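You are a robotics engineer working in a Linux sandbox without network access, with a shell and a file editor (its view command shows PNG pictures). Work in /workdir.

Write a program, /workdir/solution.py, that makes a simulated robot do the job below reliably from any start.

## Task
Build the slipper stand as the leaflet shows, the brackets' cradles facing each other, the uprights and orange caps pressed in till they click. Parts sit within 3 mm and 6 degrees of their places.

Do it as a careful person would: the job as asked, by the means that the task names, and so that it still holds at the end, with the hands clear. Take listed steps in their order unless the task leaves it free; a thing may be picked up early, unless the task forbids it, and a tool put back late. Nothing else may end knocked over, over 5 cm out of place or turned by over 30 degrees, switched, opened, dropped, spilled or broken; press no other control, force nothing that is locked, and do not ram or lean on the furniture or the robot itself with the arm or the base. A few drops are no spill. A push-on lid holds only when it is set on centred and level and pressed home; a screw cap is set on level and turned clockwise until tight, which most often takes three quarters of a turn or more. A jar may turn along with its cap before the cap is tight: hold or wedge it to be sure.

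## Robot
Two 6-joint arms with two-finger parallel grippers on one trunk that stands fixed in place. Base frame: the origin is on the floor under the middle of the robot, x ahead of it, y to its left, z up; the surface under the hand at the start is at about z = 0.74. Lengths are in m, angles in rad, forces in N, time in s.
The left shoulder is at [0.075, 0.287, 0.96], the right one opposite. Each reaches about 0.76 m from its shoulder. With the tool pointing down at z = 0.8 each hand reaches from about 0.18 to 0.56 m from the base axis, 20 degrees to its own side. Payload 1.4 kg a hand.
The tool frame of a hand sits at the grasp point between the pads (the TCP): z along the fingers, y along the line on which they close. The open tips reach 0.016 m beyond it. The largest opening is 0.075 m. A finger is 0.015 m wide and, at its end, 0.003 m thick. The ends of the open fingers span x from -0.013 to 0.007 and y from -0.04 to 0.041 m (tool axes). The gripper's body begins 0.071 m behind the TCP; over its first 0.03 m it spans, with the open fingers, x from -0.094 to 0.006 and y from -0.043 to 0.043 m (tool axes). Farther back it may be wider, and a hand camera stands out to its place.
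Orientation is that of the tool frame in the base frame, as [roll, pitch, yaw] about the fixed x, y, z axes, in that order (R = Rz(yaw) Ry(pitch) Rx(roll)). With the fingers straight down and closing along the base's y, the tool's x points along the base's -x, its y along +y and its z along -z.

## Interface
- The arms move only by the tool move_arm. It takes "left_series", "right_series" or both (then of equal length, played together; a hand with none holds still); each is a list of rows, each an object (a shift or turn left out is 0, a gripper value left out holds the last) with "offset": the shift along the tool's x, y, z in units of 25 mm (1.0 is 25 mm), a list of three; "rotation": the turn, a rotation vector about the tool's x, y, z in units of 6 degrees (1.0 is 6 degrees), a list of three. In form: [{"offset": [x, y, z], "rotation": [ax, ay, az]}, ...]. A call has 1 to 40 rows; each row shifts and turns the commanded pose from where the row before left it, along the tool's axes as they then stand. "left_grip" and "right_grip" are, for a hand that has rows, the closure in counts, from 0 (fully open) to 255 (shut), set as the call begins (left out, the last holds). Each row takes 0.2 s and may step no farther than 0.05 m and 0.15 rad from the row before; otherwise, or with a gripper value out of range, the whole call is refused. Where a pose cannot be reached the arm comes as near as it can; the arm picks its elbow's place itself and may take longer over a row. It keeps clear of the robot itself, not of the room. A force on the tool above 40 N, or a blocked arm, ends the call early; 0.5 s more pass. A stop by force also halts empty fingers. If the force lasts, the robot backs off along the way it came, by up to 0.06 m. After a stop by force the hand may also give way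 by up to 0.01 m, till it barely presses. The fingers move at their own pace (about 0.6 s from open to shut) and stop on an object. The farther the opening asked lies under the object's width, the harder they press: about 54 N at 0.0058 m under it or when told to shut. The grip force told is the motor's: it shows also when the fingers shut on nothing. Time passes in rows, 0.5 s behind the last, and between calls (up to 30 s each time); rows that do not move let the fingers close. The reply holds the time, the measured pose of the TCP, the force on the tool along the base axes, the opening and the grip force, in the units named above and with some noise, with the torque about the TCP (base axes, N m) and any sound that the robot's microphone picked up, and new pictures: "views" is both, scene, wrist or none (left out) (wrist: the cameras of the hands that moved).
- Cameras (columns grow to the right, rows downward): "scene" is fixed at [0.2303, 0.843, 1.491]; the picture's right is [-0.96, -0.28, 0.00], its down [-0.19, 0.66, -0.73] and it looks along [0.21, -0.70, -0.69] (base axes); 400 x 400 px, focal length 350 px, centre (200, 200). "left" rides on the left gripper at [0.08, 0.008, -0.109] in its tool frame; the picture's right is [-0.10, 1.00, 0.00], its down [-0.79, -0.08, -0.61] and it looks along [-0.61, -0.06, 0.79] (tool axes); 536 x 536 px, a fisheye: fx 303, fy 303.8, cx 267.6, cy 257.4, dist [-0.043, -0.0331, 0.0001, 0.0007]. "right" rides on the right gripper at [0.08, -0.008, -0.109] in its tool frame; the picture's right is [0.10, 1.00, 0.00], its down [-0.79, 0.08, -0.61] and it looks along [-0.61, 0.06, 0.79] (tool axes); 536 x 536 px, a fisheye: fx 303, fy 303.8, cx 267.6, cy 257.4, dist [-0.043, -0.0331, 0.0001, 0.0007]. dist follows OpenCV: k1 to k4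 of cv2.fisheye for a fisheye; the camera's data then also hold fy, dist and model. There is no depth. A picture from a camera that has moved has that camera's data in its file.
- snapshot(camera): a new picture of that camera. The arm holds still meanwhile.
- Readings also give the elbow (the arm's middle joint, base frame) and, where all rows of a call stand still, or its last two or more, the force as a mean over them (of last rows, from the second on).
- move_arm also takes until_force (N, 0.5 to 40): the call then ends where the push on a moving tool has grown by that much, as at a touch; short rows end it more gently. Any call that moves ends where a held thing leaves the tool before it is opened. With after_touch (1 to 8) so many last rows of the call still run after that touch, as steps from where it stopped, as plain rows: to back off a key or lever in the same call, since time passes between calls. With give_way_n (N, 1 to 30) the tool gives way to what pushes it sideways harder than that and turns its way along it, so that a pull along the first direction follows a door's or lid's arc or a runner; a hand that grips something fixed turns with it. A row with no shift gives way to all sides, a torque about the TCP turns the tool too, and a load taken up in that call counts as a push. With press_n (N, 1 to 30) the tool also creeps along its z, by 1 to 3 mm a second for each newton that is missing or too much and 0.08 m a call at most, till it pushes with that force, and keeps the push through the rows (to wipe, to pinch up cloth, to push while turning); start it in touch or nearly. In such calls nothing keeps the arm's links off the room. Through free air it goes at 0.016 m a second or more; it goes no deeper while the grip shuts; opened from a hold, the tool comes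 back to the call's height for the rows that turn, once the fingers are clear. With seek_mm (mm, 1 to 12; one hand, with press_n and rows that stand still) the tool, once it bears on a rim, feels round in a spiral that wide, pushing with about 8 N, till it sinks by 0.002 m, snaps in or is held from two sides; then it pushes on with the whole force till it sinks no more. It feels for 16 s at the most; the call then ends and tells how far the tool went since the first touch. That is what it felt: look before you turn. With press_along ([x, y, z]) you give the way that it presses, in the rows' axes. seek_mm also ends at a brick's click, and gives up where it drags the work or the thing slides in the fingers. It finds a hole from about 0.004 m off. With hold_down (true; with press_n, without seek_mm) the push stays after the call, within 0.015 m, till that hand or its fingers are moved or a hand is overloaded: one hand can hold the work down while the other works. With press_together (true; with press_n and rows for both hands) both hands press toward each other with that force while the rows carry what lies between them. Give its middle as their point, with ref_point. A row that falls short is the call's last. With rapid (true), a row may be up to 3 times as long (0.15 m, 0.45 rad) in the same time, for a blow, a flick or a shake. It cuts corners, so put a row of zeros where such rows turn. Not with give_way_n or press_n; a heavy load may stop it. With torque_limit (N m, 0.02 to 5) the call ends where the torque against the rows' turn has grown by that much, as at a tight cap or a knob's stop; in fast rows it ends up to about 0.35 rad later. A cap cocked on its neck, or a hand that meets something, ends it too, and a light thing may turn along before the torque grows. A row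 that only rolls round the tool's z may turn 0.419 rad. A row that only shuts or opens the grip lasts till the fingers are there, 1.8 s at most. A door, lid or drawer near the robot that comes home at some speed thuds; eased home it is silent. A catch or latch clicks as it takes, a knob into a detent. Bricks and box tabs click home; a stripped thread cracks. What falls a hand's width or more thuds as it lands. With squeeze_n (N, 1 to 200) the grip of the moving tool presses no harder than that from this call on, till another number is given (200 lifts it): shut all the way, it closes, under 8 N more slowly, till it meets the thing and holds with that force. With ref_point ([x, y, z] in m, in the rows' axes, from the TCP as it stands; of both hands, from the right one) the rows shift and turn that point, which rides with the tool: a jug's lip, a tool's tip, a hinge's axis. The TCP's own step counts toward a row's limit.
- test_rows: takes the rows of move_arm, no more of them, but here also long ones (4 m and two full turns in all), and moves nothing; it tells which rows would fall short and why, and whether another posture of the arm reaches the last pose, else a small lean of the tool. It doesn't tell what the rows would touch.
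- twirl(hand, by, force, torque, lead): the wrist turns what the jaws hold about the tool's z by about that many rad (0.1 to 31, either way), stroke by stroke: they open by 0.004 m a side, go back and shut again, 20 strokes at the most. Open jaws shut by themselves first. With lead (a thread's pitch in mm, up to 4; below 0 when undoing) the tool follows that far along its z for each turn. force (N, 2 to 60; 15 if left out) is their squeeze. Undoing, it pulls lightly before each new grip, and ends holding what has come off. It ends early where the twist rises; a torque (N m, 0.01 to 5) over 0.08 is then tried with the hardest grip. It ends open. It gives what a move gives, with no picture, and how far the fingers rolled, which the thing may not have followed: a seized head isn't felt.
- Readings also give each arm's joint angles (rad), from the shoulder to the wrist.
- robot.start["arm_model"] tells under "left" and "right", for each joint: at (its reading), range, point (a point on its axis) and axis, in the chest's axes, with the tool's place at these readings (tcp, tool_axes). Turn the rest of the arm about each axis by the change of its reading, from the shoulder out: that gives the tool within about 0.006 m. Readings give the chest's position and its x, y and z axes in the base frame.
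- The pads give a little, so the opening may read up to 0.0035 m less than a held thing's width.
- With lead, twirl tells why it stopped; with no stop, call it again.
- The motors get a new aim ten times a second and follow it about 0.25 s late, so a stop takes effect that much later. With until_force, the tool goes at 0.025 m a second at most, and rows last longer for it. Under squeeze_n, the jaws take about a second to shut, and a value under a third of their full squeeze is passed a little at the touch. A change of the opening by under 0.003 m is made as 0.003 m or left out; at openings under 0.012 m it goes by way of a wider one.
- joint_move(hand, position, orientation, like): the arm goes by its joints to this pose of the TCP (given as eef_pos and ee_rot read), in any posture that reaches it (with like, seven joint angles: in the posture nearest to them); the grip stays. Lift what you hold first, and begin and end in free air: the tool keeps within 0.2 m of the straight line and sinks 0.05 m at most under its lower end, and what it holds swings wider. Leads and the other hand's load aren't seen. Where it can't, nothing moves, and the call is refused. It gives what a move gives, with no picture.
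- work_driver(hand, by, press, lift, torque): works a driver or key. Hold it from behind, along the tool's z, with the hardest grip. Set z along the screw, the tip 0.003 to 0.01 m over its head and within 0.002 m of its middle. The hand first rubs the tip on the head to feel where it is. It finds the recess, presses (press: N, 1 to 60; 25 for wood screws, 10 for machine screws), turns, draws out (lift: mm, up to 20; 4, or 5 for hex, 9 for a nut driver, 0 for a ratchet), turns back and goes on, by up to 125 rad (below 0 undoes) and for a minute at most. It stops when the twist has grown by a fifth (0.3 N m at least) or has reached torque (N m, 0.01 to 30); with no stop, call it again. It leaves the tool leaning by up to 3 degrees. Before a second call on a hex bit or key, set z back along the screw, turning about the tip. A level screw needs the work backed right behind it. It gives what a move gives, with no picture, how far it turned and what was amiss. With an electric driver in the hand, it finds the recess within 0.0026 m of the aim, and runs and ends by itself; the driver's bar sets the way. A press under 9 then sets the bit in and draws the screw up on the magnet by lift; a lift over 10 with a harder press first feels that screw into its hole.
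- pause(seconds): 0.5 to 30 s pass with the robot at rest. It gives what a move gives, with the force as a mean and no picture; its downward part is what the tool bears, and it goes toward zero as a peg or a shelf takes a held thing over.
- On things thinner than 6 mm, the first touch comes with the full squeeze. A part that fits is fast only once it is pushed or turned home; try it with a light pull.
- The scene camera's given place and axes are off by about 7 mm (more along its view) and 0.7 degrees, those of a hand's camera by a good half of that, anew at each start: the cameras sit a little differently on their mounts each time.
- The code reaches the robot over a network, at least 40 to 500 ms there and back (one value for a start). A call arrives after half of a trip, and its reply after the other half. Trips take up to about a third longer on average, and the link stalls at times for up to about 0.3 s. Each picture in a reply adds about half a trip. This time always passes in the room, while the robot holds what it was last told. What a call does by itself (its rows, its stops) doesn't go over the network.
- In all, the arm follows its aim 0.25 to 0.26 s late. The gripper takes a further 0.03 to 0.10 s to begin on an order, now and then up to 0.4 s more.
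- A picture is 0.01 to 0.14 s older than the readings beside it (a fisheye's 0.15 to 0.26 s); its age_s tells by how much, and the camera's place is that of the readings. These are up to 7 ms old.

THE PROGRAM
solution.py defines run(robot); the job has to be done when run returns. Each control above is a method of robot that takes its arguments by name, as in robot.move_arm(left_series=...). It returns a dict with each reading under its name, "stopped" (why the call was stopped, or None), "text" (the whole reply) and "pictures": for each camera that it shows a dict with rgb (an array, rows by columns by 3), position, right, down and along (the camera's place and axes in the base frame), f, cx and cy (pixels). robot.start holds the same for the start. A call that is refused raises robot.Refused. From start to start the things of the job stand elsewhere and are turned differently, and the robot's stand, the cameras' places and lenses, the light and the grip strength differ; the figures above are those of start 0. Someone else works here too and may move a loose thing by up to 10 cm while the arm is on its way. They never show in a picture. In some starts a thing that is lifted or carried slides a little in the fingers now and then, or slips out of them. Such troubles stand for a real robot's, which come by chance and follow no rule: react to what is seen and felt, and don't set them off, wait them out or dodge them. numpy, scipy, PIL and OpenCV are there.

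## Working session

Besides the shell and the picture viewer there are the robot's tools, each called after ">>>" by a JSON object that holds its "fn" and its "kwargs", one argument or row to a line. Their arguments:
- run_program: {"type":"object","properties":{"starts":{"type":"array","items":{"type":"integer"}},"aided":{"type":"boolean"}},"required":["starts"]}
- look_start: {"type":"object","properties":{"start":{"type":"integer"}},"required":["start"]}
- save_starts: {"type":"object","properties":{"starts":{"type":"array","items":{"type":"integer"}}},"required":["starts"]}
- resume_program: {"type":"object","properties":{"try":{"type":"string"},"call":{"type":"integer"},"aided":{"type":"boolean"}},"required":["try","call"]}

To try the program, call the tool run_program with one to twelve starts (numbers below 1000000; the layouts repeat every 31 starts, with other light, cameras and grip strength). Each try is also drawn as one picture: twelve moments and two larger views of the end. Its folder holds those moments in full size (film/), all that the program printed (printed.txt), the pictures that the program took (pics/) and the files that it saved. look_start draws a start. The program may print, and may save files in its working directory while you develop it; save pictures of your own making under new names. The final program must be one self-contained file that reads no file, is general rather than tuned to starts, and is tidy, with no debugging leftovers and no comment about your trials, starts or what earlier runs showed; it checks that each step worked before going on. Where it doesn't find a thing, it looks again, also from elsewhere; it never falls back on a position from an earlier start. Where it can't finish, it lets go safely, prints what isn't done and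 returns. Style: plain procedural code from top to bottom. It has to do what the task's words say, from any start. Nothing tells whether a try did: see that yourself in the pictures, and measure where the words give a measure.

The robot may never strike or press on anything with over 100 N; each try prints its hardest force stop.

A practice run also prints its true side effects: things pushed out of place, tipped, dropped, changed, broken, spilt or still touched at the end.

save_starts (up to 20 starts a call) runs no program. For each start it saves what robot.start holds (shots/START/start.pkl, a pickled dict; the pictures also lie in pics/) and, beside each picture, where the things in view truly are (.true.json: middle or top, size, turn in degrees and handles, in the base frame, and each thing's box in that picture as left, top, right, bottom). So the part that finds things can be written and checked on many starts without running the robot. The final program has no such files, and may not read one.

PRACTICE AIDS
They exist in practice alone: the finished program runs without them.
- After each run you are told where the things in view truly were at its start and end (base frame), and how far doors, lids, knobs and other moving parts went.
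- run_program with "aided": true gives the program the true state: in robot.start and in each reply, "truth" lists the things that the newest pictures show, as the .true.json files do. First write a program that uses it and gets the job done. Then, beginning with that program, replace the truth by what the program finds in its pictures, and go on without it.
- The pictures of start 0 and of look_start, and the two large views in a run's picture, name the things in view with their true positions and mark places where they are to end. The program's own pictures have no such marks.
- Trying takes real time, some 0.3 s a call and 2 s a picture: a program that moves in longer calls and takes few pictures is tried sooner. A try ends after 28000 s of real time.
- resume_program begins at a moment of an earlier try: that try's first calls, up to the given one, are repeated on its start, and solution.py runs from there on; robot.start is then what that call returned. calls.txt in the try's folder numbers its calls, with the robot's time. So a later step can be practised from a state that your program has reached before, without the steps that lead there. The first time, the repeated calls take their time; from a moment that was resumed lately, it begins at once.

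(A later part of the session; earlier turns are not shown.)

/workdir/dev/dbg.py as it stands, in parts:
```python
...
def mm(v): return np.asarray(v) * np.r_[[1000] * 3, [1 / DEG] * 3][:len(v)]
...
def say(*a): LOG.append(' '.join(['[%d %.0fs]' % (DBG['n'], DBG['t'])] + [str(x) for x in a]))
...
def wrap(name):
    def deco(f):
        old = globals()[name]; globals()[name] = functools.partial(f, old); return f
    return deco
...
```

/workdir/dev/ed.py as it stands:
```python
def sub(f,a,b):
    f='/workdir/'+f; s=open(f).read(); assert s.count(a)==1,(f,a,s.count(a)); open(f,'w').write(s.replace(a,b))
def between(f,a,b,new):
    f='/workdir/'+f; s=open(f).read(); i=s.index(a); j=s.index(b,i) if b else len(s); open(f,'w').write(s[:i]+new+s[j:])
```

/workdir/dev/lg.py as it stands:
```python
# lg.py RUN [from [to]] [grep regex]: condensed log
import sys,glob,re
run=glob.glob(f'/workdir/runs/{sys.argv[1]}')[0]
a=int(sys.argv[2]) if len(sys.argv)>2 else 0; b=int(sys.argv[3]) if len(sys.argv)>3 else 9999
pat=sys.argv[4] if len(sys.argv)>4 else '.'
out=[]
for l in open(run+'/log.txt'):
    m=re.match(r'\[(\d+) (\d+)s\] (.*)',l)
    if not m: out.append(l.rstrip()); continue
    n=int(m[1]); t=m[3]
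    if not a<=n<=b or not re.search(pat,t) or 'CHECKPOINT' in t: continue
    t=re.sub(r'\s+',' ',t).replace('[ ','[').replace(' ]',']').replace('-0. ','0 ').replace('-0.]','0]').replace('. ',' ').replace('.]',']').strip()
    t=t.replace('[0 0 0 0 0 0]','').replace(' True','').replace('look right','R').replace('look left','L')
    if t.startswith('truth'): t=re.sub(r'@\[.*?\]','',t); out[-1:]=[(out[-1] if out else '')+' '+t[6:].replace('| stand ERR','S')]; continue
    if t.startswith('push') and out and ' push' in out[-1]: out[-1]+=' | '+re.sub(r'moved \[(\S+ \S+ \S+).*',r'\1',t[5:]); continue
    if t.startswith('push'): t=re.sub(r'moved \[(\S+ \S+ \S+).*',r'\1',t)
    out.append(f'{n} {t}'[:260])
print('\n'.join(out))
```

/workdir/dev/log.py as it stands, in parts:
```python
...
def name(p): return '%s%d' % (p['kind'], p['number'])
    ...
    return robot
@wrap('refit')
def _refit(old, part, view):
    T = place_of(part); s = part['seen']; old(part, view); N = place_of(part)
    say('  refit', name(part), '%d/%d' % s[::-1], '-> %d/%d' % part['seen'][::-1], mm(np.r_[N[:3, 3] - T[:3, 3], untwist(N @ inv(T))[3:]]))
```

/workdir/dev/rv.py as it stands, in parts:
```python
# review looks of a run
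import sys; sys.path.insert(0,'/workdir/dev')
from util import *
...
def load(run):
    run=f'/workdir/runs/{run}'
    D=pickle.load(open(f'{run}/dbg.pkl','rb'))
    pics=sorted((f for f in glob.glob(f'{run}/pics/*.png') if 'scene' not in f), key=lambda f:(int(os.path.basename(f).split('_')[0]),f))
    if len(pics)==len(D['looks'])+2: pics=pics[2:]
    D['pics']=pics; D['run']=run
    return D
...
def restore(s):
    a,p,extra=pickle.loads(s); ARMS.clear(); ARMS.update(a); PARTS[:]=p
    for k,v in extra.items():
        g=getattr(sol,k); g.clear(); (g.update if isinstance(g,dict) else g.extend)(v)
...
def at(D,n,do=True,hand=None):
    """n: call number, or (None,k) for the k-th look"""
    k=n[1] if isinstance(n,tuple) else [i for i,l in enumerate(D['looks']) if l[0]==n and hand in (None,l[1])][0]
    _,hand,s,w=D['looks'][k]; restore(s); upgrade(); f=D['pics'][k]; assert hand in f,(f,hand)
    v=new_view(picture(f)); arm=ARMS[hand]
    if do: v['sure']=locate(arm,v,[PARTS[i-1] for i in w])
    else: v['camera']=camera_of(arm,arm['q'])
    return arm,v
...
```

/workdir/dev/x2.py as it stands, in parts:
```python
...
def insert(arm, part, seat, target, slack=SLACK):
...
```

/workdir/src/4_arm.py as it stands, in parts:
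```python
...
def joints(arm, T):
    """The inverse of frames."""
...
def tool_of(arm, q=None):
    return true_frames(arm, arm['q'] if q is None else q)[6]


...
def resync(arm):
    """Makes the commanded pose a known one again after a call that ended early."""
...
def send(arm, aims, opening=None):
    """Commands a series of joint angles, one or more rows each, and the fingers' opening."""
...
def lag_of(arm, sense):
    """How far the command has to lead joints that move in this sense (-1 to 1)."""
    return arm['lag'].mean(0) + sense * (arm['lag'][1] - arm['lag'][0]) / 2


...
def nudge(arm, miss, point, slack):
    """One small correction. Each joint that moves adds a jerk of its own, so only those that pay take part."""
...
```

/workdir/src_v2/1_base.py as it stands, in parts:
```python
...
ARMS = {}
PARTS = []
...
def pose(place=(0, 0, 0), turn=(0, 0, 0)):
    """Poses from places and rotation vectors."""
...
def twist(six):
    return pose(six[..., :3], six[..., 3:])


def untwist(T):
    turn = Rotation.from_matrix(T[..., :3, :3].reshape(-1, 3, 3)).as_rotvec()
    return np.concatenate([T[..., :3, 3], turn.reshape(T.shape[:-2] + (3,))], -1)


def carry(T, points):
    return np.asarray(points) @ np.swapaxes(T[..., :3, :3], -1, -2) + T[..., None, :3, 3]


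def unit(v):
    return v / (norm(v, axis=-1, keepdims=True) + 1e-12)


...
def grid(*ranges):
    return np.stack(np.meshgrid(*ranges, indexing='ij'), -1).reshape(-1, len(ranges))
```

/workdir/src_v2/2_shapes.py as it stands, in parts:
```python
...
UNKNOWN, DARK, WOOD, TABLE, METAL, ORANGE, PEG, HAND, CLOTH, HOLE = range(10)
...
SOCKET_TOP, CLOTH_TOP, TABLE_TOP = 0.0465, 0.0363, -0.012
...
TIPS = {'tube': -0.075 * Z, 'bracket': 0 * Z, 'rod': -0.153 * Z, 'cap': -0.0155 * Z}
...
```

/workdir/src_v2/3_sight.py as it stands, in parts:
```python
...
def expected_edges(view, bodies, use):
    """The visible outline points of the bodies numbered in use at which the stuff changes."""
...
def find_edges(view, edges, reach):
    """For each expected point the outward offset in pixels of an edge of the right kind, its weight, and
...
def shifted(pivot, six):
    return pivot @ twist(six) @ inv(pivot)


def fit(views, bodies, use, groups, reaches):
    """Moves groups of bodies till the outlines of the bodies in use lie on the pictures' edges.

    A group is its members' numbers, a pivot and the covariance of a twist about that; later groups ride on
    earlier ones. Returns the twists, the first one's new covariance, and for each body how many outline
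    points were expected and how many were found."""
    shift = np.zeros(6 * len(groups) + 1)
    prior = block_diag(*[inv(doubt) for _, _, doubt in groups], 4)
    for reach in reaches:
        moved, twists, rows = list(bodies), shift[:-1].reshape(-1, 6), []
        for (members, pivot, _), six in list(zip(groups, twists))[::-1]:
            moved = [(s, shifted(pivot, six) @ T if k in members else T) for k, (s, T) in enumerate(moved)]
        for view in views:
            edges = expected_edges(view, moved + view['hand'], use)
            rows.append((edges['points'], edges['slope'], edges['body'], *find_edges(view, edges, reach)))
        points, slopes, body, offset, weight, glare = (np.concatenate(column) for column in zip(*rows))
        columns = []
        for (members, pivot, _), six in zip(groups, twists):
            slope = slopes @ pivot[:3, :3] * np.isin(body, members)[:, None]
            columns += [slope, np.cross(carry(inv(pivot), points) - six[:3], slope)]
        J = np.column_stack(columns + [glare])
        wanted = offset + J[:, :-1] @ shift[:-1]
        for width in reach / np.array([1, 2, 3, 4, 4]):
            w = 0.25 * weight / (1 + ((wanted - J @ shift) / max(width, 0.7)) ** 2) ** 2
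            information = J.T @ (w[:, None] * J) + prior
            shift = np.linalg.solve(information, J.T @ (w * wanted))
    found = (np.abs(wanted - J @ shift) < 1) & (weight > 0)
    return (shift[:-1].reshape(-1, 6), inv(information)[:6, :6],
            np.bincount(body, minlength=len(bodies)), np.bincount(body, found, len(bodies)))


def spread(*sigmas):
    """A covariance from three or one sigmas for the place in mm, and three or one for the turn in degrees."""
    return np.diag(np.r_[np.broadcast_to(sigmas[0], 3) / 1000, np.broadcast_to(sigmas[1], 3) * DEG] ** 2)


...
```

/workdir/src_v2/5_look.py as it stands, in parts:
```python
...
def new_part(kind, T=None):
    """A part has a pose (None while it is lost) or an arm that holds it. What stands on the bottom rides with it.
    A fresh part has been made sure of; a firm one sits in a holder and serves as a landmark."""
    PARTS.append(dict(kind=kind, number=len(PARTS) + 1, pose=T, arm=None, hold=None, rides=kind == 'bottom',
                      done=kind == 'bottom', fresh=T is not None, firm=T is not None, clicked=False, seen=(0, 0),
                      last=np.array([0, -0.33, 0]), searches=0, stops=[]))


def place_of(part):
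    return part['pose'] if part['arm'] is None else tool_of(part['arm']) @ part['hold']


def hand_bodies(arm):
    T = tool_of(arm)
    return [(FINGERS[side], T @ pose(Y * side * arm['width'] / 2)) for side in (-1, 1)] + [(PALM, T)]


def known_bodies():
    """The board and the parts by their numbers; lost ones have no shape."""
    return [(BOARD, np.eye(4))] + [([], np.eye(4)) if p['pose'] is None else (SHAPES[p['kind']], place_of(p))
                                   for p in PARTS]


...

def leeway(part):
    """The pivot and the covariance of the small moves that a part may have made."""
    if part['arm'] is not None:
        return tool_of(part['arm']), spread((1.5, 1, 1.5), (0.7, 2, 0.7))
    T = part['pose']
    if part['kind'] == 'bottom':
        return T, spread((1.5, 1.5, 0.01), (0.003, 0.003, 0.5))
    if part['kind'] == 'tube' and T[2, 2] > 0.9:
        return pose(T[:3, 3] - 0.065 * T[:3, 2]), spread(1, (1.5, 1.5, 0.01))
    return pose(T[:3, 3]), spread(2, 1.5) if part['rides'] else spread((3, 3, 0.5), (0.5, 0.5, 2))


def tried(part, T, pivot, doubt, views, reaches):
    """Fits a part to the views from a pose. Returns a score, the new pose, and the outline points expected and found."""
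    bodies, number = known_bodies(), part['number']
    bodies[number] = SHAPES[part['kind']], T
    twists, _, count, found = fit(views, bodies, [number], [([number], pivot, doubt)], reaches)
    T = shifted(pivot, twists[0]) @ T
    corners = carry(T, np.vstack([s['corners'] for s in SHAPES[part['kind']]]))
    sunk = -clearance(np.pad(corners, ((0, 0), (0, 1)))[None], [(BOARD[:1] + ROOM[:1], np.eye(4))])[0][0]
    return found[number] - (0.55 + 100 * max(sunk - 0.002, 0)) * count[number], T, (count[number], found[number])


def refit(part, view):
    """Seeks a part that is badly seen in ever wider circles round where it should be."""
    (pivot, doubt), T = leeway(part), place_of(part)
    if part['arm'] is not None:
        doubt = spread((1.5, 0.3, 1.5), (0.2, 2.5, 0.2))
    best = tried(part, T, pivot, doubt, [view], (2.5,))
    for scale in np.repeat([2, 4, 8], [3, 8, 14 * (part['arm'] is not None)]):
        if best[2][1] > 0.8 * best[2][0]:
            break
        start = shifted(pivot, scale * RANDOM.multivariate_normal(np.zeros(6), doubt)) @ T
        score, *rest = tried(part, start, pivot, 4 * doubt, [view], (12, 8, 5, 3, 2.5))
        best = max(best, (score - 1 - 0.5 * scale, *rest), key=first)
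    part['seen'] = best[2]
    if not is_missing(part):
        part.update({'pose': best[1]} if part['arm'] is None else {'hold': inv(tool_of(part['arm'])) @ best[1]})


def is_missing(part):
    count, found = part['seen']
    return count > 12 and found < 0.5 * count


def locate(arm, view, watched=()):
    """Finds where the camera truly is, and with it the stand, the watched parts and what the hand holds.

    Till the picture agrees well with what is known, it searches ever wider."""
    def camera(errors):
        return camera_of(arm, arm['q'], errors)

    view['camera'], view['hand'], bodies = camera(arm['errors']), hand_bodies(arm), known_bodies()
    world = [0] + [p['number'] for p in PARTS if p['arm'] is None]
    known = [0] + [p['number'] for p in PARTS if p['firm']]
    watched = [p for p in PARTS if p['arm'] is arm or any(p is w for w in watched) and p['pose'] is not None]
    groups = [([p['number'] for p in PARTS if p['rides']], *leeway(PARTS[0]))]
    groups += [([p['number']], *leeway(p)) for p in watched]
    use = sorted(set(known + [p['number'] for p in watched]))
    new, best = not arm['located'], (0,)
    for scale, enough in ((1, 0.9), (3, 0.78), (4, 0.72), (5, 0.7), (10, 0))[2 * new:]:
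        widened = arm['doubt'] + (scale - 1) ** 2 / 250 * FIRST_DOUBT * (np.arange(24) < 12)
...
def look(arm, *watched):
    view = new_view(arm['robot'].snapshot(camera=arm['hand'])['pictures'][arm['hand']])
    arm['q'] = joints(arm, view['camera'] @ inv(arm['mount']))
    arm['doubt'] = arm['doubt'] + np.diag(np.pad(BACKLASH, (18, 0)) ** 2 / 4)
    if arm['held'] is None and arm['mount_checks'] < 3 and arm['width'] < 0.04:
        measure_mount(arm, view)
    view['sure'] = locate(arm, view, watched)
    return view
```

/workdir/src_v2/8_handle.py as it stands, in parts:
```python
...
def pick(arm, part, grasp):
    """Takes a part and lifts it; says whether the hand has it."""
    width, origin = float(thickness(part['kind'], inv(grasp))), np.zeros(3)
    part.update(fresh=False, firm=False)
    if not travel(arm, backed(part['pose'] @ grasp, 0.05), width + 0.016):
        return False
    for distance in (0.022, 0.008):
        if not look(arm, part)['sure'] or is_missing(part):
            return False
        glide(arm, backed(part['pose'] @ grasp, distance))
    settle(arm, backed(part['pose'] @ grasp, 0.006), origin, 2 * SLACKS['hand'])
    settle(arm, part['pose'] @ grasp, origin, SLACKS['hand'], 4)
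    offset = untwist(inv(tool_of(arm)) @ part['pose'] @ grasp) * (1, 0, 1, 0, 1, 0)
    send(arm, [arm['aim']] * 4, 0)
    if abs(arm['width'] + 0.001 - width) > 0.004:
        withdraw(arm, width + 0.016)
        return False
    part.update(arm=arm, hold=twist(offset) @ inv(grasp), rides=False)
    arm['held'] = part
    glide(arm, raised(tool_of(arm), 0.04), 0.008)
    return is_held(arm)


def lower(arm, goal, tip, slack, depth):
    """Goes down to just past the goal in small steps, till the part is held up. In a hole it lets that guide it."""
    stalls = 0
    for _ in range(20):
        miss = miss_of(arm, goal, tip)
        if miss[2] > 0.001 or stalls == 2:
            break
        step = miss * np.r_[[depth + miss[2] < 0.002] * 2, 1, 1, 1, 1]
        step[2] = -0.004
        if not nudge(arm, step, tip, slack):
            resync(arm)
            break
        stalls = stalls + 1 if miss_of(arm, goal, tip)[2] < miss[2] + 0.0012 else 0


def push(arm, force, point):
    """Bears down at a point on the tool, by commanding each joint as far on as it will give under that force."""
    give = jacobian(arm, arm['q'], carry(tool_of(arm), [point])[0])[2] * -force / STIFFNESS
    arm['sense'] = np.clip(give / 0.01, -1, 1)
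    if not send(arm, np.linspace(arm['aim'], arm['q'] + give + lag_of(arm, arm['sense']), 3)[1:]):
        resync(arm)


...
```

```bash
cd /workdir && cat > /tmp/e.py <<'E'
import sys; sys.path.insert(0,'/workdir/dev')
from ed import *
f='src/3_sight.py'
between(f,"def fit(views","def spread(",'''def fit(views, bodies, use, groups, reaches):
    """Moves groups of bodies till the outlines of the bodies in use lie on the pictures' edges.

    A group is its members' numbers, a pivot and the covariance of a twist about that; later groups ride on
    earlier ones. Bright areas may look larger than they are, and bare metal thicker or thinner. Returns the
    twists, the first one's new covariance, and for each body how many outline points were expected and found."""
    size = 6 * len(groups)
    shift = np.zeros(size + len(groups) + 1)
    prior = block_diag(*[inv(doubt) for _, _, doubt in groups], np.eye(len(groups)) / 0.0003 ** 2, 4)
    for reach in reaches:
        moved, twists, rows = list(bodies), shift[:size].reshape(-1, 6), []
        for (members, pivot, _), six in list(zip(groups, twists))[::-1]:
            moved = [(s, shifted(pivot, six) @ T if k in members else T) for k, (s, T) in enumerate(moved)]
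        for view in views:
            edges = expected_edges(view, moved + view['hand'], use)
            rows.append((edges['points'], edges['slope'], edges['body'], edges['inner'], *find_edges(view, edges, reach)))
        points, slopes, body, stuff, offset, weight, glare = (np.concatenate(column) for column in zip(*rows))
        columns, swells = [], []
        for (members, pivot, _), six in zip(groups, twists):
            slope = slopes @ pivot[:3, :3] * np.isin(body, members)[:, None]
            columns += [slope, np.cross(carry(inv(pivot), points) - six[:3], slope)]
            swells.append(norm(slope, axis=1) * (stuff == METAL))
        J = np.column_stack(columns + swells + [glare])
        wanted = offset + J[:, :size] @ shift[:size]
        for width in reach / np.array([1, 2, 3, 4, 4]):
            w = 0.25 * weight / (1 + ((wanted - J @ shift) / max(width, 0.7)) ** 2) ** 2
            information = J.T @ (w[:, None] * J) + prior
            shift = np.linalg.solve(information, J.T @ (w * wanted))
    found = (np.abs(wanted - J @ shift) < 1) & (weight > 0)
    return (shift[:size].reshape(-1, 6), inv(information)[:6, :6],
            np.bincount(body, minlength=len(bodies)), np.bincount(body, found, len(bodies)))


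''')
f='src/5_look.py'
between(f,"def leeway(part)","def tried(",'''def leeway(part):
    """The pivot and the covariance of the small moves that a part may have made. A held one may sag."""
    if part['arm'] is not None:
        tool = tool_of(part['arm'])
        lever, down = norm((place_of(part) - tool)[:2, 3]), tool[2, :3] * (1, 0, 1)
        doubt = spread((0.5, 0.8, 0.5), (0.6, 0.25 + 12 * lever + (part['kind'] == 'bracket'), 0.6))
        return tool, doubt + np.pad(np.outer(down, down), (0, 3)) * 0.0015 ** 2
    T = part['pose']
    if part['kind'] == 'bottom':
        return T, spread((0.5, 0.5, 0.01), (0.003, 0.003, 0.15))
    if part['kind'] == 'tube' and T[2, 2] > 0.9:
        return pose(T[:3, 3] - 0.065 * T[:3, 2]), spread(0.6, (0.7, 0.7, 0.01))
    if part['kind'] == 'rod' and (part['rides'] or part['firm']):
        return pose(T[:3, 3]), spread((1, 1, 0.3), (0.1, 0.1, 0.3))
    return pose(T[:3, 3]), spread(1.5, 1) if part['rides'] else spread((3, 3, 0.5), (0.5, 0.5, 2))


''')
between(f,"def refit(","def is_missing","")
sub(f,"""    view['camera'], view['hand'], bodies = camera(arm['errors']), hand_bodies(arm), known_bodies()
""","""    if arm['held'] is not None:
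        arm['held']['hold'] = arm['held']['taken']
    view['camera'], view['hand'], bodies = camera(arm['errors']), hand_bodies(arm), known_bodies()
""")
sub(f,"""    arm['q'] = joints(arm, view['camera'] @ inv(arm['mount']))
""","")
sub(f,"arm=None, hold=None, rides","arm=None, hold=None, taken=None, rides")
sub('dev/log.py',"""@wrap('refit')
def _refit(old, part, view):
    T = place_of(part); s = part['seen']; old(part, view); N = place_of(part)
    say('  refit', name(part), '%d/%d' % s[::-1], '-> %d/%d' % part['seen'][::-1], mm(np.r_[N[:3, 3] - T[:3, 3], untwist(N @ inv(T))[3:]]))
""","")
sub('src/8_handle.py',"""    part.update(arm=arm, hold=twist(offset) @ inv(grasp), rides=False)
""","""    part.update(arm=arm, hold=twist(offset) @ inv(grasp), taken=twist(offset) @ inv(grasp), rides=False)
""")
sub('src/8_handle.py',"""        if not nudge(arm, step, tip, slack):
            resync(arm)
            break""","""        if not nudge(arm, step, tip, slack):
            break""")
sub('src/8_handle.py',"""    if not send(arm, np.linspace(arm['aim'], arm['q'] + give + lag_of(arm, arm['sense']), 3)[1:]):
        resync(arm)
""","""    send(arm, np.linspace(arm['aim'], arm['q'] + give + lag_of(arm, arm['sense']), 3)[1:])
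""")
E
python /tmp/e.py && dev/mk.sh && cat > dev/hv.py <<'E'
# hv.py RUN...: replays held-part looks from the pick-time hold; prints fit change, local residual at the seat, error to truth
import sys,re; sys.path.insert(0,'/workdir/dev')
from rv import *
def episodes(run):
    D=load(run); calls={c[0]:c for c in D['calls']}; h0=None; last=None
    for k,(n,hand,s,w) in enumerate(D['looks']):
        restore(s); arm=ARMS[hand]; p=arm['held']
        if p is None: h0=None; continue
        if h0 is None: h0=p.get('taken',p['hold']).copy(); new=True
        else: new=False
        arm,v=at(D,(None,k),False); p=arm['held']; p['taken']=h0
        yield D,n,arm,v,p,new,calls[n][2].get('truth',[])
if __name__=='__main__':
  for run in sys.argv[1:]:
    print('==',run); out=[]; cnt=0
    for D,n,arm,v,p,new,tr in episodes(run):
        cnt=0 if new else cnt+1
        if cnt>3: continue
        if new and out: print(' '.join(out)); out=[]
        if new: out=['%d %s'%(n,p['kind'])]
        ok=locate(arm,v); T=tool_of(arm); kind=p['kind']
        d=(carry(T@p['hold'],[TIPS[kind]])-carry(T@p['taken'],[TIPS[kind]]))[0]*1000
        c=carry(place_of(p),[{'bracket':(0,-0.0006,0.02025),'cap':(0,0,-0.00375)}.get(kind,(0,0,0))])[0]
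        L=[np.array(t['centre'])-D['board'] for t in tr if kind in t['name']]; S=[np.array(t['centre'])-D['board'] for t in tr if 'bottom' in t['name']]
        e=(c-min(L,key=lambda t:norm(t-c))-(PARTS[0]['pose'][:3,3]-S[0])*(1,1,0))*1000 if L and S else np.zeros(3)*np.nan
        out.append('[%.2f %d/%d d %.1f %.1f %.1f e %.0f %.0f %.0f]'%(v['share'],*p['seen'][::-1],*d,*e))
    print(' '.join(out))
E
python dev/hv.py 012_start30 2>&1 | cut -c1-260
```

```text
1515 solution.py
== 012_start30
29 tube [0.88 31/44 d 0.1 0.1 0.7 e 1 -1 0] [0.92 51/65 d 0.1 0.1 1.2 e 2 1 -1] [0.92 52/62 d 0.1 0.0 1.2 e 1 0 -0] [0.92 35/44 d 0.1 -0.1 0.0 e -2 0 -0]
73 tube [0.84 59/66 d -0.0 0.2 -0.3 e 0 1 1] [0.92 38/48 d -0.1 0.1 0.0 e -0 1 -0] [0.88 45/50 d 0.0 -0.1 -0.4 e 0 1 -0] [0.89 30/35 d -0.0 0.0 -0.0 e 0 1 -0]
117 tube [0.81 37/50 d 0.1 0.1 0.2 e 2 0 1] [0.88 60/65 d -0.0 -0.1 -0.1 e 2 -0 -1] [0.90 58/64 d 0.1 -0.1 0.3 e 0 -0 0] [0.85 45/50 d -0.0 -0.1 -0.0 e 1 0 -0]
167 tube [0.79 50/70 d -0.0 -0.1 -0.1 e -1 -2 -1] [0.77 45/64 d 0.0 -0.0 0.0 e -0 -0 -2] [0.78 42/62 d 0.0 -0.2 0.0 e -0 1 -3] [0.77 46/57 d 0.0 -0.2 0.0 e 0 1 -3]
243 tube [0.93 61/92 d -0.9 -1.2 -0.3 e -2 2 -3] [0.86 68/95 d 0.8 -1.5 0.9 e 2 2 -4] [0.84 56/89 d 0.7 -1.3 1.1 e 2 2 -3] [0.76 72/84 d 0.2 -0.6 1.0 e 3 2 -3]
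314 bracket [0.73 154/159 d 0.3 0.0 0.5 e -0 -1 1] [0.82 106/114 d 0.0 0.0 0.3 e -1 -1 1] [0.87 101/117 d 0.1 0.1 0.4 e -1 1 0] [0.80 98/109 d 0.4 0.1 0.8 e -0 -0 1]
357 bracket [0.88 134/168 d 0.0 -1.3 0.8 e -0 -1 1] [0.90 92/132 d -0.8 0.4 0.8 e -0 -0 0]
386 bracket [0.94 142/167 d -0.5 -0.3 0.2 e -0 -1 -0] [0.98 106/131 d -0.1 -0.4 0.2 e -1 0 0] [0.98 110/129 d 0.1 -0.4 0.2 e -1 -0 0] [0.97 104/127 d 0.0 -0.4 0.1 e -0 1 1]
424 rod [0.85 103/105 d -0.1 -0.2 -0.1 e nan nan nan] [0.95 100/109 d -0.0 0.1 0.3 e 0 -0 1] [0.96 102/109 d -0.1 0.2 0.5 e 1 0 1] [0.87 72/99 d -0.1 -0.1 -0.5 e -0 0 -1]
479 rod [0.80 34/60 d -1.6 0.1 -0.1 e 1 2 -2] [0.93 33/64 d -1.4 0.1 -0.2 e 2 2 -4] [0.92 52/63 d -0.4 0.0 0.1 e 6 1 -12] [0.66 24/41 d -0.4 -0.0 0.0 e 4 4 -13]
516 rod [0.83 24/60 d 0.0 0.0 0.0 e 0 12 1] [0.69 52/61 d 1.5 -0.0 -0.9 e 1 13 -1] [0.67 35/57 d 0.9 0.1 -0.3 e 0 13 1] [0.61 29/36 d 1.3 0.1 -0.5 e -2 8 4]
613 rod [0.64 47/54 d 0.5 0.2 -0.0 e -2 -1 6] [0.72 52/57 d 1.3 0.1 -0.3 e -2 -1 7] [0.65 51/57 d 0.6 0.1 -0.2 e -2 -7 8] [0.73 48/55 d 1.0 -0.1 0.3 e -3 -6 5]
759 rod [0.65 41/54 d 0.3 0.0 -0.3 e -2 -7 6] [0.58 39/56 d 1.1 0.1 -0.4 e -2 -9 7] [0.65 32/58 d 1.0 0.0 -0.2 e -1 -2 5] [0.54 37/54 d 0.0 0.0 0.0 e -1 -2 -0]
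811 rod [0.91 75/80 d 0.1 -0.2 -0.2 e 1 -1 0] [0.91 53/78 d 0.1 -0.0 0.2 e -1 -0 -0] [0.82 57/87 d 0.1 -0.1 0.2 e -1 -0 -0] [0.80 86/86 d -0.1 -0.2 0.4 e -1 -0 3]
898 rod [0.70 51/62 d -0.7 0.0 0.0 e -1 -2 4] [0.70 47/60 d -0.3 0.0 0.1 e -1 -2 4] [0.65 44/56 d -0.6 0.0 0.3 e -2 -2 4] [0.67 37/37 d -0.5 0.0 0.4 e -1 -2 4]
959 rod [0.79 33/39 d -0.1 -0.0 0.1 e -1 4 5] [0.77 52/62 d -0.5 0.0 0.1 e -2 3 5] [0.78 55/62 d -0.4 0.0 0.1 e -3 3 5] [0.74 35/42 d -0.7 0.0 0.3 e -2 3 5]
997 rod [0.82 51/58 d -0.2 0.0 -0.0 e -1 1 2] [0.71 51/60 d -0.2 0.0 -0.1 e -2 1 2] [0.57 52/60 d -0.5 0.0 0.0 e -1 -5 5] [0.71 44/49 d -0.8 -0.0 0.5 e 3 -2 -2]
1081 rod [0.81 89/94 d 0.0 -0.4 -0.5 e nan nan nan] [0.93 98/106 d -0.3 -0.0 0.5 e -2 -0 2] [0.90 97/104 d -0.3 -0.0 0.5 e -2 -0 3] [0.94 86/94 d -0.2 -0.1 0.4 e -2 0 3]
1117 rod [0.85 105/111 d -0.2 -0.1 0.2 e 1 -0 1] [0.97 104/109 d -0.1 0.1 0.4 e -1 -1 1] [0.93 104/109 d -0.0 0.2 0.5 e -1 -1 1] [0.91 97/110 d 0.2 0.1 0.8 e -0 -1 3]
1175 rod [0.86 54/65 d 0.4 0.1 -0.0 e -3 -1 9] [0.84 55/65 d 0.3 0.0 -0.0 e -3 -2 9] [0.84 55/64 d 0.4 0.1 -0.2 e -2 -2 8] [0.81 46/54 d 0.4 0.1 -0.2 e -2 -2 6]
1203 rod [0.82 55/64 d 0.5 0.0 0.1 e -3 -1 6] [0.87 59/63 d 0.5 0.1 -0.1 e -2 -1 7] [0.86 59/61 d 0.5 0.1 -0.1 e -2 -2 6] [0.80 46/54 d 0.6 0.1 -0.3 e -2 -1 6]
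1231 rod [0.85 58/63 d 0.4 0.0 -0.2 e -3 -1 7] [0.88 56/62 d 0.4 0.0 -0.1 e -2 -2 7] [0.85 55/60 d 0.4 0.0 -0.2 e -2 -1 7] [0.82 47/51 d 0.4 0.1 -0.4 e -2 -1 6]
1262 rod [0.75 56/64 d 0.7 0.2 -0.3 e -1 -3 8] [0.82 55/64 d 0.4 0.1 -0.1 e -2 -2 6] [0.72 54/63 d 0.2 0.1 0.0 e -2 -2 7] [0.76 40/42 d 0.4 0.0 0.2 e -1 -3 5]
1341 rod [0.86 56/66 d 0.5 -0.0 0.1 e -3 1 5] [0.88 58/66 d 0.5 -0.0 -0.0 e -2 0 5] [0.86 63/66 d 0.6 0.2 -0.4 e -1 0 3] [0.81 44/45 d 0.4 -0.0 -0.1 e -2 1 4]
1374 rod [0.83 60/63 d 0.3 -0.0 0.0 e -3 0 5] [0.83 56/64 d 0.4 -0.0 -0.0 e -2 0 5] [0.82 60/64 d 0.4 0.0 -0.1 e -3 1 4] [0.80 43/45 d 0.3 -0.0 -0.0 e -2 1 4]
1405 rod [0.86 51/66 d 0.5 -0.0 0.1 e -3 3 5] [0.84 53/66 d 0.4 -0.0 0.1 e -3 3 5] [0.81 52/67 d 0.4 -0.0 0.0 e -2 4 4] [0.81 42/42 d 0.3 -0.0 -0.0 e -2 2 4]
1435 rod [0.87 53/65 d 0.5 -0.1 0.2 e -4 1 13] [0.87 58/65 d 0.4 -0.1 0.4 e -4 1 12] [0.87 58/62 d 0.4 -0.1 0.1 e -3 1 9] [0.82 42/47 d 0.4 -0.0 -0.1 e -2 2 8]
1502 rod [0.85 58/67 d 0.6 -0.1 0.1 e -4 -1 7] [0.88 61/67 d 0.6 -0.1 -0.0 e -3 0 7] [0.86 61/64 d 0.5 -0.1 0.0 e -4 -0 8] [0.85 44/52 d 0.5 -0.0 -0.1 e -3 0 6]
1537 rod [0.85 62/63 d 0.9 0.0 -0.3 e -2 -2 6] [0.80 57/62 d 0.3 0.1 -0.0 e -3 -1 5] [0.74 56/64 d -0.0 0.1 0.1 e -2 -2 6] [0.77 42/42 d 0.1 0.0 0.3 e -2 -2 4]
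1582 rod [0.82 56/63 d 0.4 -0.0 -0.4 e 0 1 3] [0.77 54/63 d 0.6 -0.0 -0.4 e -0 1 3] [0.80 56/63 d 0.5 0.0 -0.4 e 0 1 3] [0.79 38/41 d 0.5 -0.0 0.1 e -0 1 3]
1623 cap [0.83 20/29 d 0.1 0.0 -0.3 e -0 0 0] [0.79 20/30 d 0.0 -0.0 -0.0 e -3 0 -0] [0.76 18/28 d 0.0 0.1 -0.8 e -2 -0 -0] [0.80 8/14 d -0.0 -0.0 -0.1 e -2 0 1]
1660 cap [0.70 22/32 d 0.0 0.0 -0.0 e 2 -0 -0] [0.92 19/34 d -0.1 0.2 0.4 e 1 1 -0] [0.94 22/32 d -0.0 -0.0 -0.4 e 1 0 -2] [0.92 13/21 d -0.1 0.1 -0.4 e 1 0 -1]
1765 cap [0.69 24/30 d 0.0 -0.0 0.8 e 1 1 -1] [0.81 19/30 d 0.0 -0.2 1.2 e 1 1 -1] [0.93 18/24 d 0.0 -0.1 1.0 e 1 0 -1] [0.90 14/19 d 0.0 -0.0 0.8 e 1 1 -1]
```

```bash
cd /workdir && python dev/lg.py 012_start30 410 505 | cut -c1-220
```

```text
410 push 0 2.1 -0.2 2.4
410 PRESS False
411 L 0.97 jump [0 -1.4 0.8] stand [0.5 0.4 0] | bracket10 114/130 [0 0 0 0 0.1 -0.2] bracket10 ERR[0 0.6 0.5] y-90.0 t1 S[-0.2 0.2 0]
411 PUT
412 push 0 0.6 0 0.1
415 L 0.98 jump [0.2 0.3 -0.3] stand [-0.3 -0.3 0] | bracket10 129/164 [-1.1 -0.7 -0.6 -0.3 -0.9 -0.1] bracket10 ERR[-0.8 0.3 -0.6] y-90.0 t0 S[-0.5 -0.1 0]
415 MOVED bracket10 fresh
415 PLAN rod8 left cost 10.8 grasp [-4 0 -60 0 90 0] to [94 1 178 84 39 -39] final cpu 1
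416 travel left 6s miss [1.4 -0.7 2.5] q [-2 36 95 51 -1 -6] w 0.0286
417 L 0.89 jump [0.7 -2.2 1] stand [-0.2 0.8 0] | rod8 143/149 [0 0.1 0 0 0.1 -0.1] rod8 ERR[0 0.1 0] y0.0 t11 | stand (unseen)
419 L 0.83 jump [0.1 -0.6 0.1] stand [-0.3 0.6 0] | rod8 135/146 [0 0.2 0.1 0 0.2 0.1] rod8 ERR[0 0.3 0.1] y0.0 t11 | stand (unseen)
420 settle [0.5 -0.6 -1.4 0 0 0] -> [0.5 -0.6 -1.4 0 0 0] n 0
421 settle [0.5 -0.6 -7.4 0 0 0] -> [0.9 -0.4 -0.5 0.1 -0.3 -0.1] n 1
423 PICK w 0.0105
424 L 0.87 jump [1 -0.4 -0.6] stand [-0.2 0 0] | rod8 100/102 [0.5 0.3 -0.5 0 -1.3 -0.2] rod8 ERR[-0.2 0 1.2] y0.0 t11 | stand (unseen)
425 travel left 9s miss [-0.2 -3.8 0.7] q [-39 51 45 53 -25 54] w 0.0105
426 L 0.97 jump [-0.1 1.5 -2.1] stand [0.9 -1.4 0] | rod8 95/110 [-0.2 -0.2 0.6 0 1.3 0.3] rod8 ERR[-0.7 -0.1 0.8] y-90.0 t28 S[-0.3 0 0]
427 settle [2.4 -6.1 -13 -1.5 -1.1 -0.8] -> [0.9 0.1 -2.1 -0.5 -1.5 -0.2] n 1
428 L 0.97 jump [0.5 0.9 0] stand [0.3 -0.4 0.1] | rod8 99/106 [0 -0.1 0.3 0 0.5 0.1] rod8 ERR[0.7 -0.1 0.6] y-91.0 t27 S[0 -0.4 0]
433 settle [0.3 0.6 -7.8 -0.7 -1.8 0] -> [-0.2 0.1 -0.2 0.1 -2.9 -0.2] n 5
442 lower (-0.4 0.1 -18.6) (-0.0 -0.0 -15.4) (0.3 0.6 -11.8) (0.2 0.6 -11.6) (0.2 0.6 -6.8) (1.1 2.6 -6.2) (0.8 4.1 -4.4) (0.8 3.9 -4.6) (0.8 3.8 -4.4) end [0.8 3.8 -4.4 0.3 -4.5 -0.1] F [-3.7 1.3 4.7]
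443 L 0.88 jump [-0.1 -0.6 0.5] stand [0.5 0.4 -0.3] | rod8 72/99 [-0.5 0.2 -0.5 0 -0.9 -0.3] rod8 ERR[0.4 -1.3 -0.7] y-91.0 t24 S[0.5 -1 0]
445 L 0.91 jump [-0.1 0.1 -1.5] stand [0 0.5 -0.1] | rod8 90/109 [0.1 -0.1 -0.5 0 -0.4 0.2] rod8 ERR[0.3 -0.7 -1.3] y-92.0 t24 S[0.5 -0.6 0]
446 settle [1.3 5.7 -0.3 1.3 -4.9 0.4] -> [1.1 -0.4 2.1 0.4 -5.5 0] n 1
447 L 0.96 jump [-0.7 -1.7 -0.6] stand [0.9 0.9 0.3] | rod8 74/76 [0 -0.1 -0.3 0 -0.3 0] rod8 ERR[1.1 0.8 -1.3] y-92.0 t23 S[1.4 0.3 0]@[3
453 settle [0.3 2.3 -1.8 0.8 -5.7 0.8] -> [0.4 -1.5 2.5 -0.4 -5.5 -0.1] n 6 False
459 lower (0.1 -0.0 -14.9) (1.2 -0.7 -4.8) (0.8 -1.0 -2.0) (0.7 -1.0 -0.2) (0.7 -1.0 0.2) (0.5 -1.3 0.2) end [0.5 -1.3 0.2 -0.1 -6.8 -0.1] F [-1.5 -1.2 2.6]
460 refit rod8 65/94 -> 65/94 
460 L 0.84 jump [0.2 0.8 -0.3] stand [0.2 0.3 0.2] | rod8 65/94 [-0.3 -0.1 -0.2 0 -0.1 0.1] rod8 ERR[0.2 0.1 -0.4] y-91.0 t22 S[0.6 0.6 0]@[3
460 PUT
461 push 0 -0.3 0.3 1.2
464 refit rod8 57/100 -> 65/75 [-6.2 6.8 -3.8 0.3 0.6 0.5]
464 L 0.94 jump [0.9 -0.5 -0.2] stand [-1.3 -0.1 -0.3] | rod8 65/75 [-7.3 5.9 -4.1 0 0.7 0] rod8 ERR[-7.2 7.4 -3.6] y-90.0 t17 S[-0.7 0.5 0]
464 MOVED rod8 fresh
464 PLAN rod8 right cost 9.7 grasp [-4 1 100 122 -11 122] to [95 2 178 84 39 -39] final cpu 1
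467 travel right 22s miss [-0.9 -1.7 -2.7] q [29 34 67 51 14 -65] w 0.0275
468 refit rod8 38/94 -> 82/97 [8.1 -0.4 2.3 4.4 -1.9 1.7]
468 R 0.78 jump [-1.2 1.1 -0.1] stand [0.1 -1.1 0] | rod8 82/97 [8.2 -1.5 2.3 4.4 -1.9 1.8] rod8 ERR[1 5.9 -1.2] y-90.0 t17 S[-0.6 -0.6 0]
470 refit rod8 54/82 -> 75/90 [0.6 -0.6 -1.2 -4 1.1 -1.7]
470 R 0.64 jump [-1 1.4 -1.2] stand [0.4 -1.6 -0.1] | rod8 75/90 [1.6 -2.3 -0.6 -4.2 1.1 -2.2] rod8 ERR[2.6 3.6 -1.8] y-90.0 t17 S[-0.2 -2.2 0]
474 settle [1 0.9 -3.2 0.2 0.3 0] -> [-0.3 0.2 0.9 0.2 -0.1 0.6] n 3
476 settle [1.2 0.2 -4.9 0.2 -0.1 0.6] -> [-0.3 -0.4 -0.6 0.3 -0.2 0.6] n 2
478 PICK w 0.0109
479 refit rod8 41/64 -> 46/63 [-6.4 2.1 14 9.5 0.8 5]
479 R 0.83 jump [-0.5 -0.6 -0.2] stand [1.3 0.6 0.2] | rod8 46/63 [-0.3 -0.5 -15.6 -1 -11 -0.1] rod8 ERR[-5.4 2.2 12] y-91.0 t17 S[0.1 -0.7 0]
480 travel right 3s miss [-0.2 -5.3 -2.6] q [30 43 54 58 24 -63] w 0.0109
481 refit rod8 35/64 -> 37/64 [-0.1 -0.1 0.1 0 0 0]
481 R 0.94 jump [-0.1 0.4 0.9] stand [0 -0.4 0.1] | rod8 37/64 [0.5 0.5 0.1 0 0 -0.2] rod8 ERR[-5.6 3.7 9] y-94.0 t20 S[0.1 -1 0]
487 settle [3.2 -4.7 -21.8 -1.3 0.1 -0.9] -> [-3.4 0.8 -1.1 -0.3 -1.1 0.6] n 6
488 refit rod8 37/65 -> 64/67 [7.1 -4.6 -14.6 -9.8 0.1 -5.2]
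488 R 0.94 jump [0.2 0.9 0.5] stand [0.1 -1.4 0] | rod8 64/67 [1.9 0.6 17.6 0.1 11.5 0] rod8 ERR[6.5 -3.8 -13.7] y-94.0 t17 S[0.2 -2.5 0]
494 settle [-26.6 7.2 33.1 9.2 -1.1 6.3] -> [3.4 1.2 2.4 0.2 -8.5 -0.2] n 6 False
499 lower (2.0 0.9 -7.1) (1.7 0.7 -4.1) (0.7 0.5 -1.1) (0.6 0.5 -0.7) (0.3 0.4 -0.6) end [0.3 0.4 -0.6 -0.1 -9.6 0] F [0.1 0.1 4.7]
500 R 0.66 jump [-0.9 0.4 -0.1] stand [0.4 -0.6 0] | rod8 28/39 [0 0.3 -0.2 0 -0.1 -0.3] rod8 ERR[5 -1.4 -14.8] y-87.0 t10 S[0.6 -3.1 0]
500 PUT
501 push 0 -0.3 0.4 4.6
504 R 0.81 jump [0.2 -1 0.8] stand [-0.1 1.2 0.1] | rod8 82/83 [-0.2 1.3 -0.4 0.5 0.1 -0.3] rod8 ERR[-1.5 -0.7 5.2] y-90.0 t15 S[0.5 -1.9 0]
504 MOVED rod8 fresh
504 PLAN rod8 right cost 9.7 grasp [-4 0 100 127 0 127] to [97 -1 178 81 47 -47] final cpu 1
505 travel right 5s miss [-2.7 2 0] q [27 33 67 50 14 -67] w 0.0269
  File "solution.py", line 1650, in run
    if not fit_all(kind): print('FAILED at', kind); break
           ~~~~~~~^^^^^^
  File "solution.py", line 1488, in fit_all
    make_move(move)
    ~~~~~~~~~^^^^^^
  File "solution.py", line 1617, in _make_move
    if DBG['t'] > 2600: raise Exception('too long')
                        ^^^^^^^^^^^^^^^^^^^^^^^^^^^
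Exception: too long
```

```bash
cd /workdir && cat > dev/lr.py <<'E'
# local residual at the socket for held tubes
import sys; sys.path.insert(0,'/workdir/dev')
from hv import *
def local(v,centre,R=0.017):
    B=known_bodies()+v['hand']; E=expected_edges(v,B,[1]); near=norm(E['points']-centre,axis=1)<R
    if near.sum()<8: return None
    E={k:a[near] for k,a in E.items()}; off,w,gl=find_edges(v,E,4)
    way=unit(centre-v['camera'][:3,3]); a=unit(np.cross(way,Z)); b=np.cross(a,way)
    J=np.c_[E['slope']@a/1000,E['slope']@b/1000,gl]; x=np.zeros(3)
    for width in (3,2,1,1,1):
        W=w/(1+((off-J@x)/width)**2)**2; x=np.linalg.solve(J.T@(W[:,None]*J)+np.diag([1,1,8]),J.T@(W*off))
    return x[:2],near.sum(),(np.abs(off-J@x)<1).sum()
A=[]
for run in sys.argv[1:]:
    out=[]; cnt=0
    for D,n,arm,v,p,new,tr in episodes(run):
        cnt=0 if new else cnt+1
        if p['kind']!='tube' or not 1<=cnt<=2: continue
        if not locate(arm,v): continue
        tip=carry(place_of(p),[TIPS['tube']])[0]; S=carry(PARTS[0]['pose'],grid([-.095,.095],[-.15,.15],[SOCKET_TOP])); k=norm(S-tip,axis=1).argmin()
        if norm(S[k]-tip)>0.04: continue
        r=local(v,S[k])
        if r: out.append('%d s%d(%.1f %.1f %d/%d)'%(n,k,*r[0],r[2],r[1])); A.append(r[0])
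    print(run,' '.join(out))
A=np.array(A); print(A.mean(0),A.std(0),np.percentile(norm(A,axis=1),[50,90,100]))
E
python dev/lr.py 012_start30 012_start1 012_start11 012_start14 012_start27 012_start8 010_start8 010_start27 2>&1 | cut -c1-600
```

```text
012_start30 32 s3(0.1 -0.3 23/33) 39 s3(-0.0 -0.2 19/20) 75 s1(0.0 -0.2 15/19) 81 s1(0.1 -0.2 14/14) 119 s2(0.1 0.3 18/19) 126 s2(0.2 -0.0 13/13) 169 s0(-0.1 -0.3 18/19) 176 s0(-0.0 0.2 14/14) 250 s0(-0.1 -0.0 10/11)
012_start1 30 s3(0.3 0.1 30/36) 37 s3(-0.1 -0.1 23/26) 101 s1(0.2 -0.2 18/25) 104 s1(0.1 -0.2 14/16) 293 s2(0.1 -0.1 21/22) 296 s2(0.0 0.1 15/16) 343 s2(0.2 0.6 7/11)
012_start11 35 s3(0.1 0.1 14/14) 38 s3(0.0 -0.1 17/17) 106 s3(-0.2 -0.1 20/25) 111 s3(-0.1 -0.1 17/20) 328 s3(0.1 0.1 18/19) 332 s3(0.0 0.0 15/17) 435 s1(0.2 -0.4 18/28) 440 s1(0.2 -0.3 27/33) 483 s2(0.1 0.1 24/27) 490 s2(0.1 0.0 16/17)
012_start14 33 s0(-0.0 0.2 9/11) 37 s0(-0.0 0.3 11/11) 88 s3(0.1 0.2 18/20) 95 s3(0.0 0.1 17/18) 397 s3(0.0 -0.2 26/29) 404 s3(0.0 -0.1 19/20) 566 s3(0.0 -0.2 22/24) 573 s3(0.0 -0.1 18/18) 739 s3(-0.0 -0.1 23/27) 743 s3(0.1 0.0 16/18)
012_start27 36 s3(-0.0 -0.0 15/15) 41 s3(0.1 -0.0 13/13) 175 s3(0.0 -0.0 25/29) 181 s3(0.1 -0.1 18/19) 335 s3(-0.0 0.1 25/31) 340 s3(0.1 -0.1 20/22) 374 s1(0.0 -0.3 20/27) 377 s1(-0.2 0.1 18/19)
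012_start8 34 s3(-0.0 -0.1 18/18) 36 s3(-0.0 -0.4 21/21) 115 s3(-0.1 -0.0 29/31) 122 s3(0.1 -0.1 23/23) 160 s1(0.1 -0.1 15/20) 165 s1(-0.1 -0.0 15/16) 203 s2(0.2 0.4 20/20) 207 s2(0.2 0.3 16/17)
010_start8 32 s3(-0.0 -0.1 19/19) 39 s3(0.1 -0.2 14/15) 81 s1(0.1 0.2 16/18) 88 s1(0.1 0.1 13/13) 129 s2(-0.0 -0.2 18/20) 133 s2(0.1 -0.1 15/17) 170 s0(-0.8 0.7 8/8) 173 s0(-0.5 0.5 11/11)
010_start27 32 s3(0.0 -0.1 26/28) 38 s3(0.0 -0.2 21/21) 84 s1(-0.0 -0.2 23/30) 89 s1(-0.1 0.0 12/13) 178 s0(-0.0 0.3 22/22)
[ 0. -0.] [0.2 0.2] [0.2 0.4 1. ]
```

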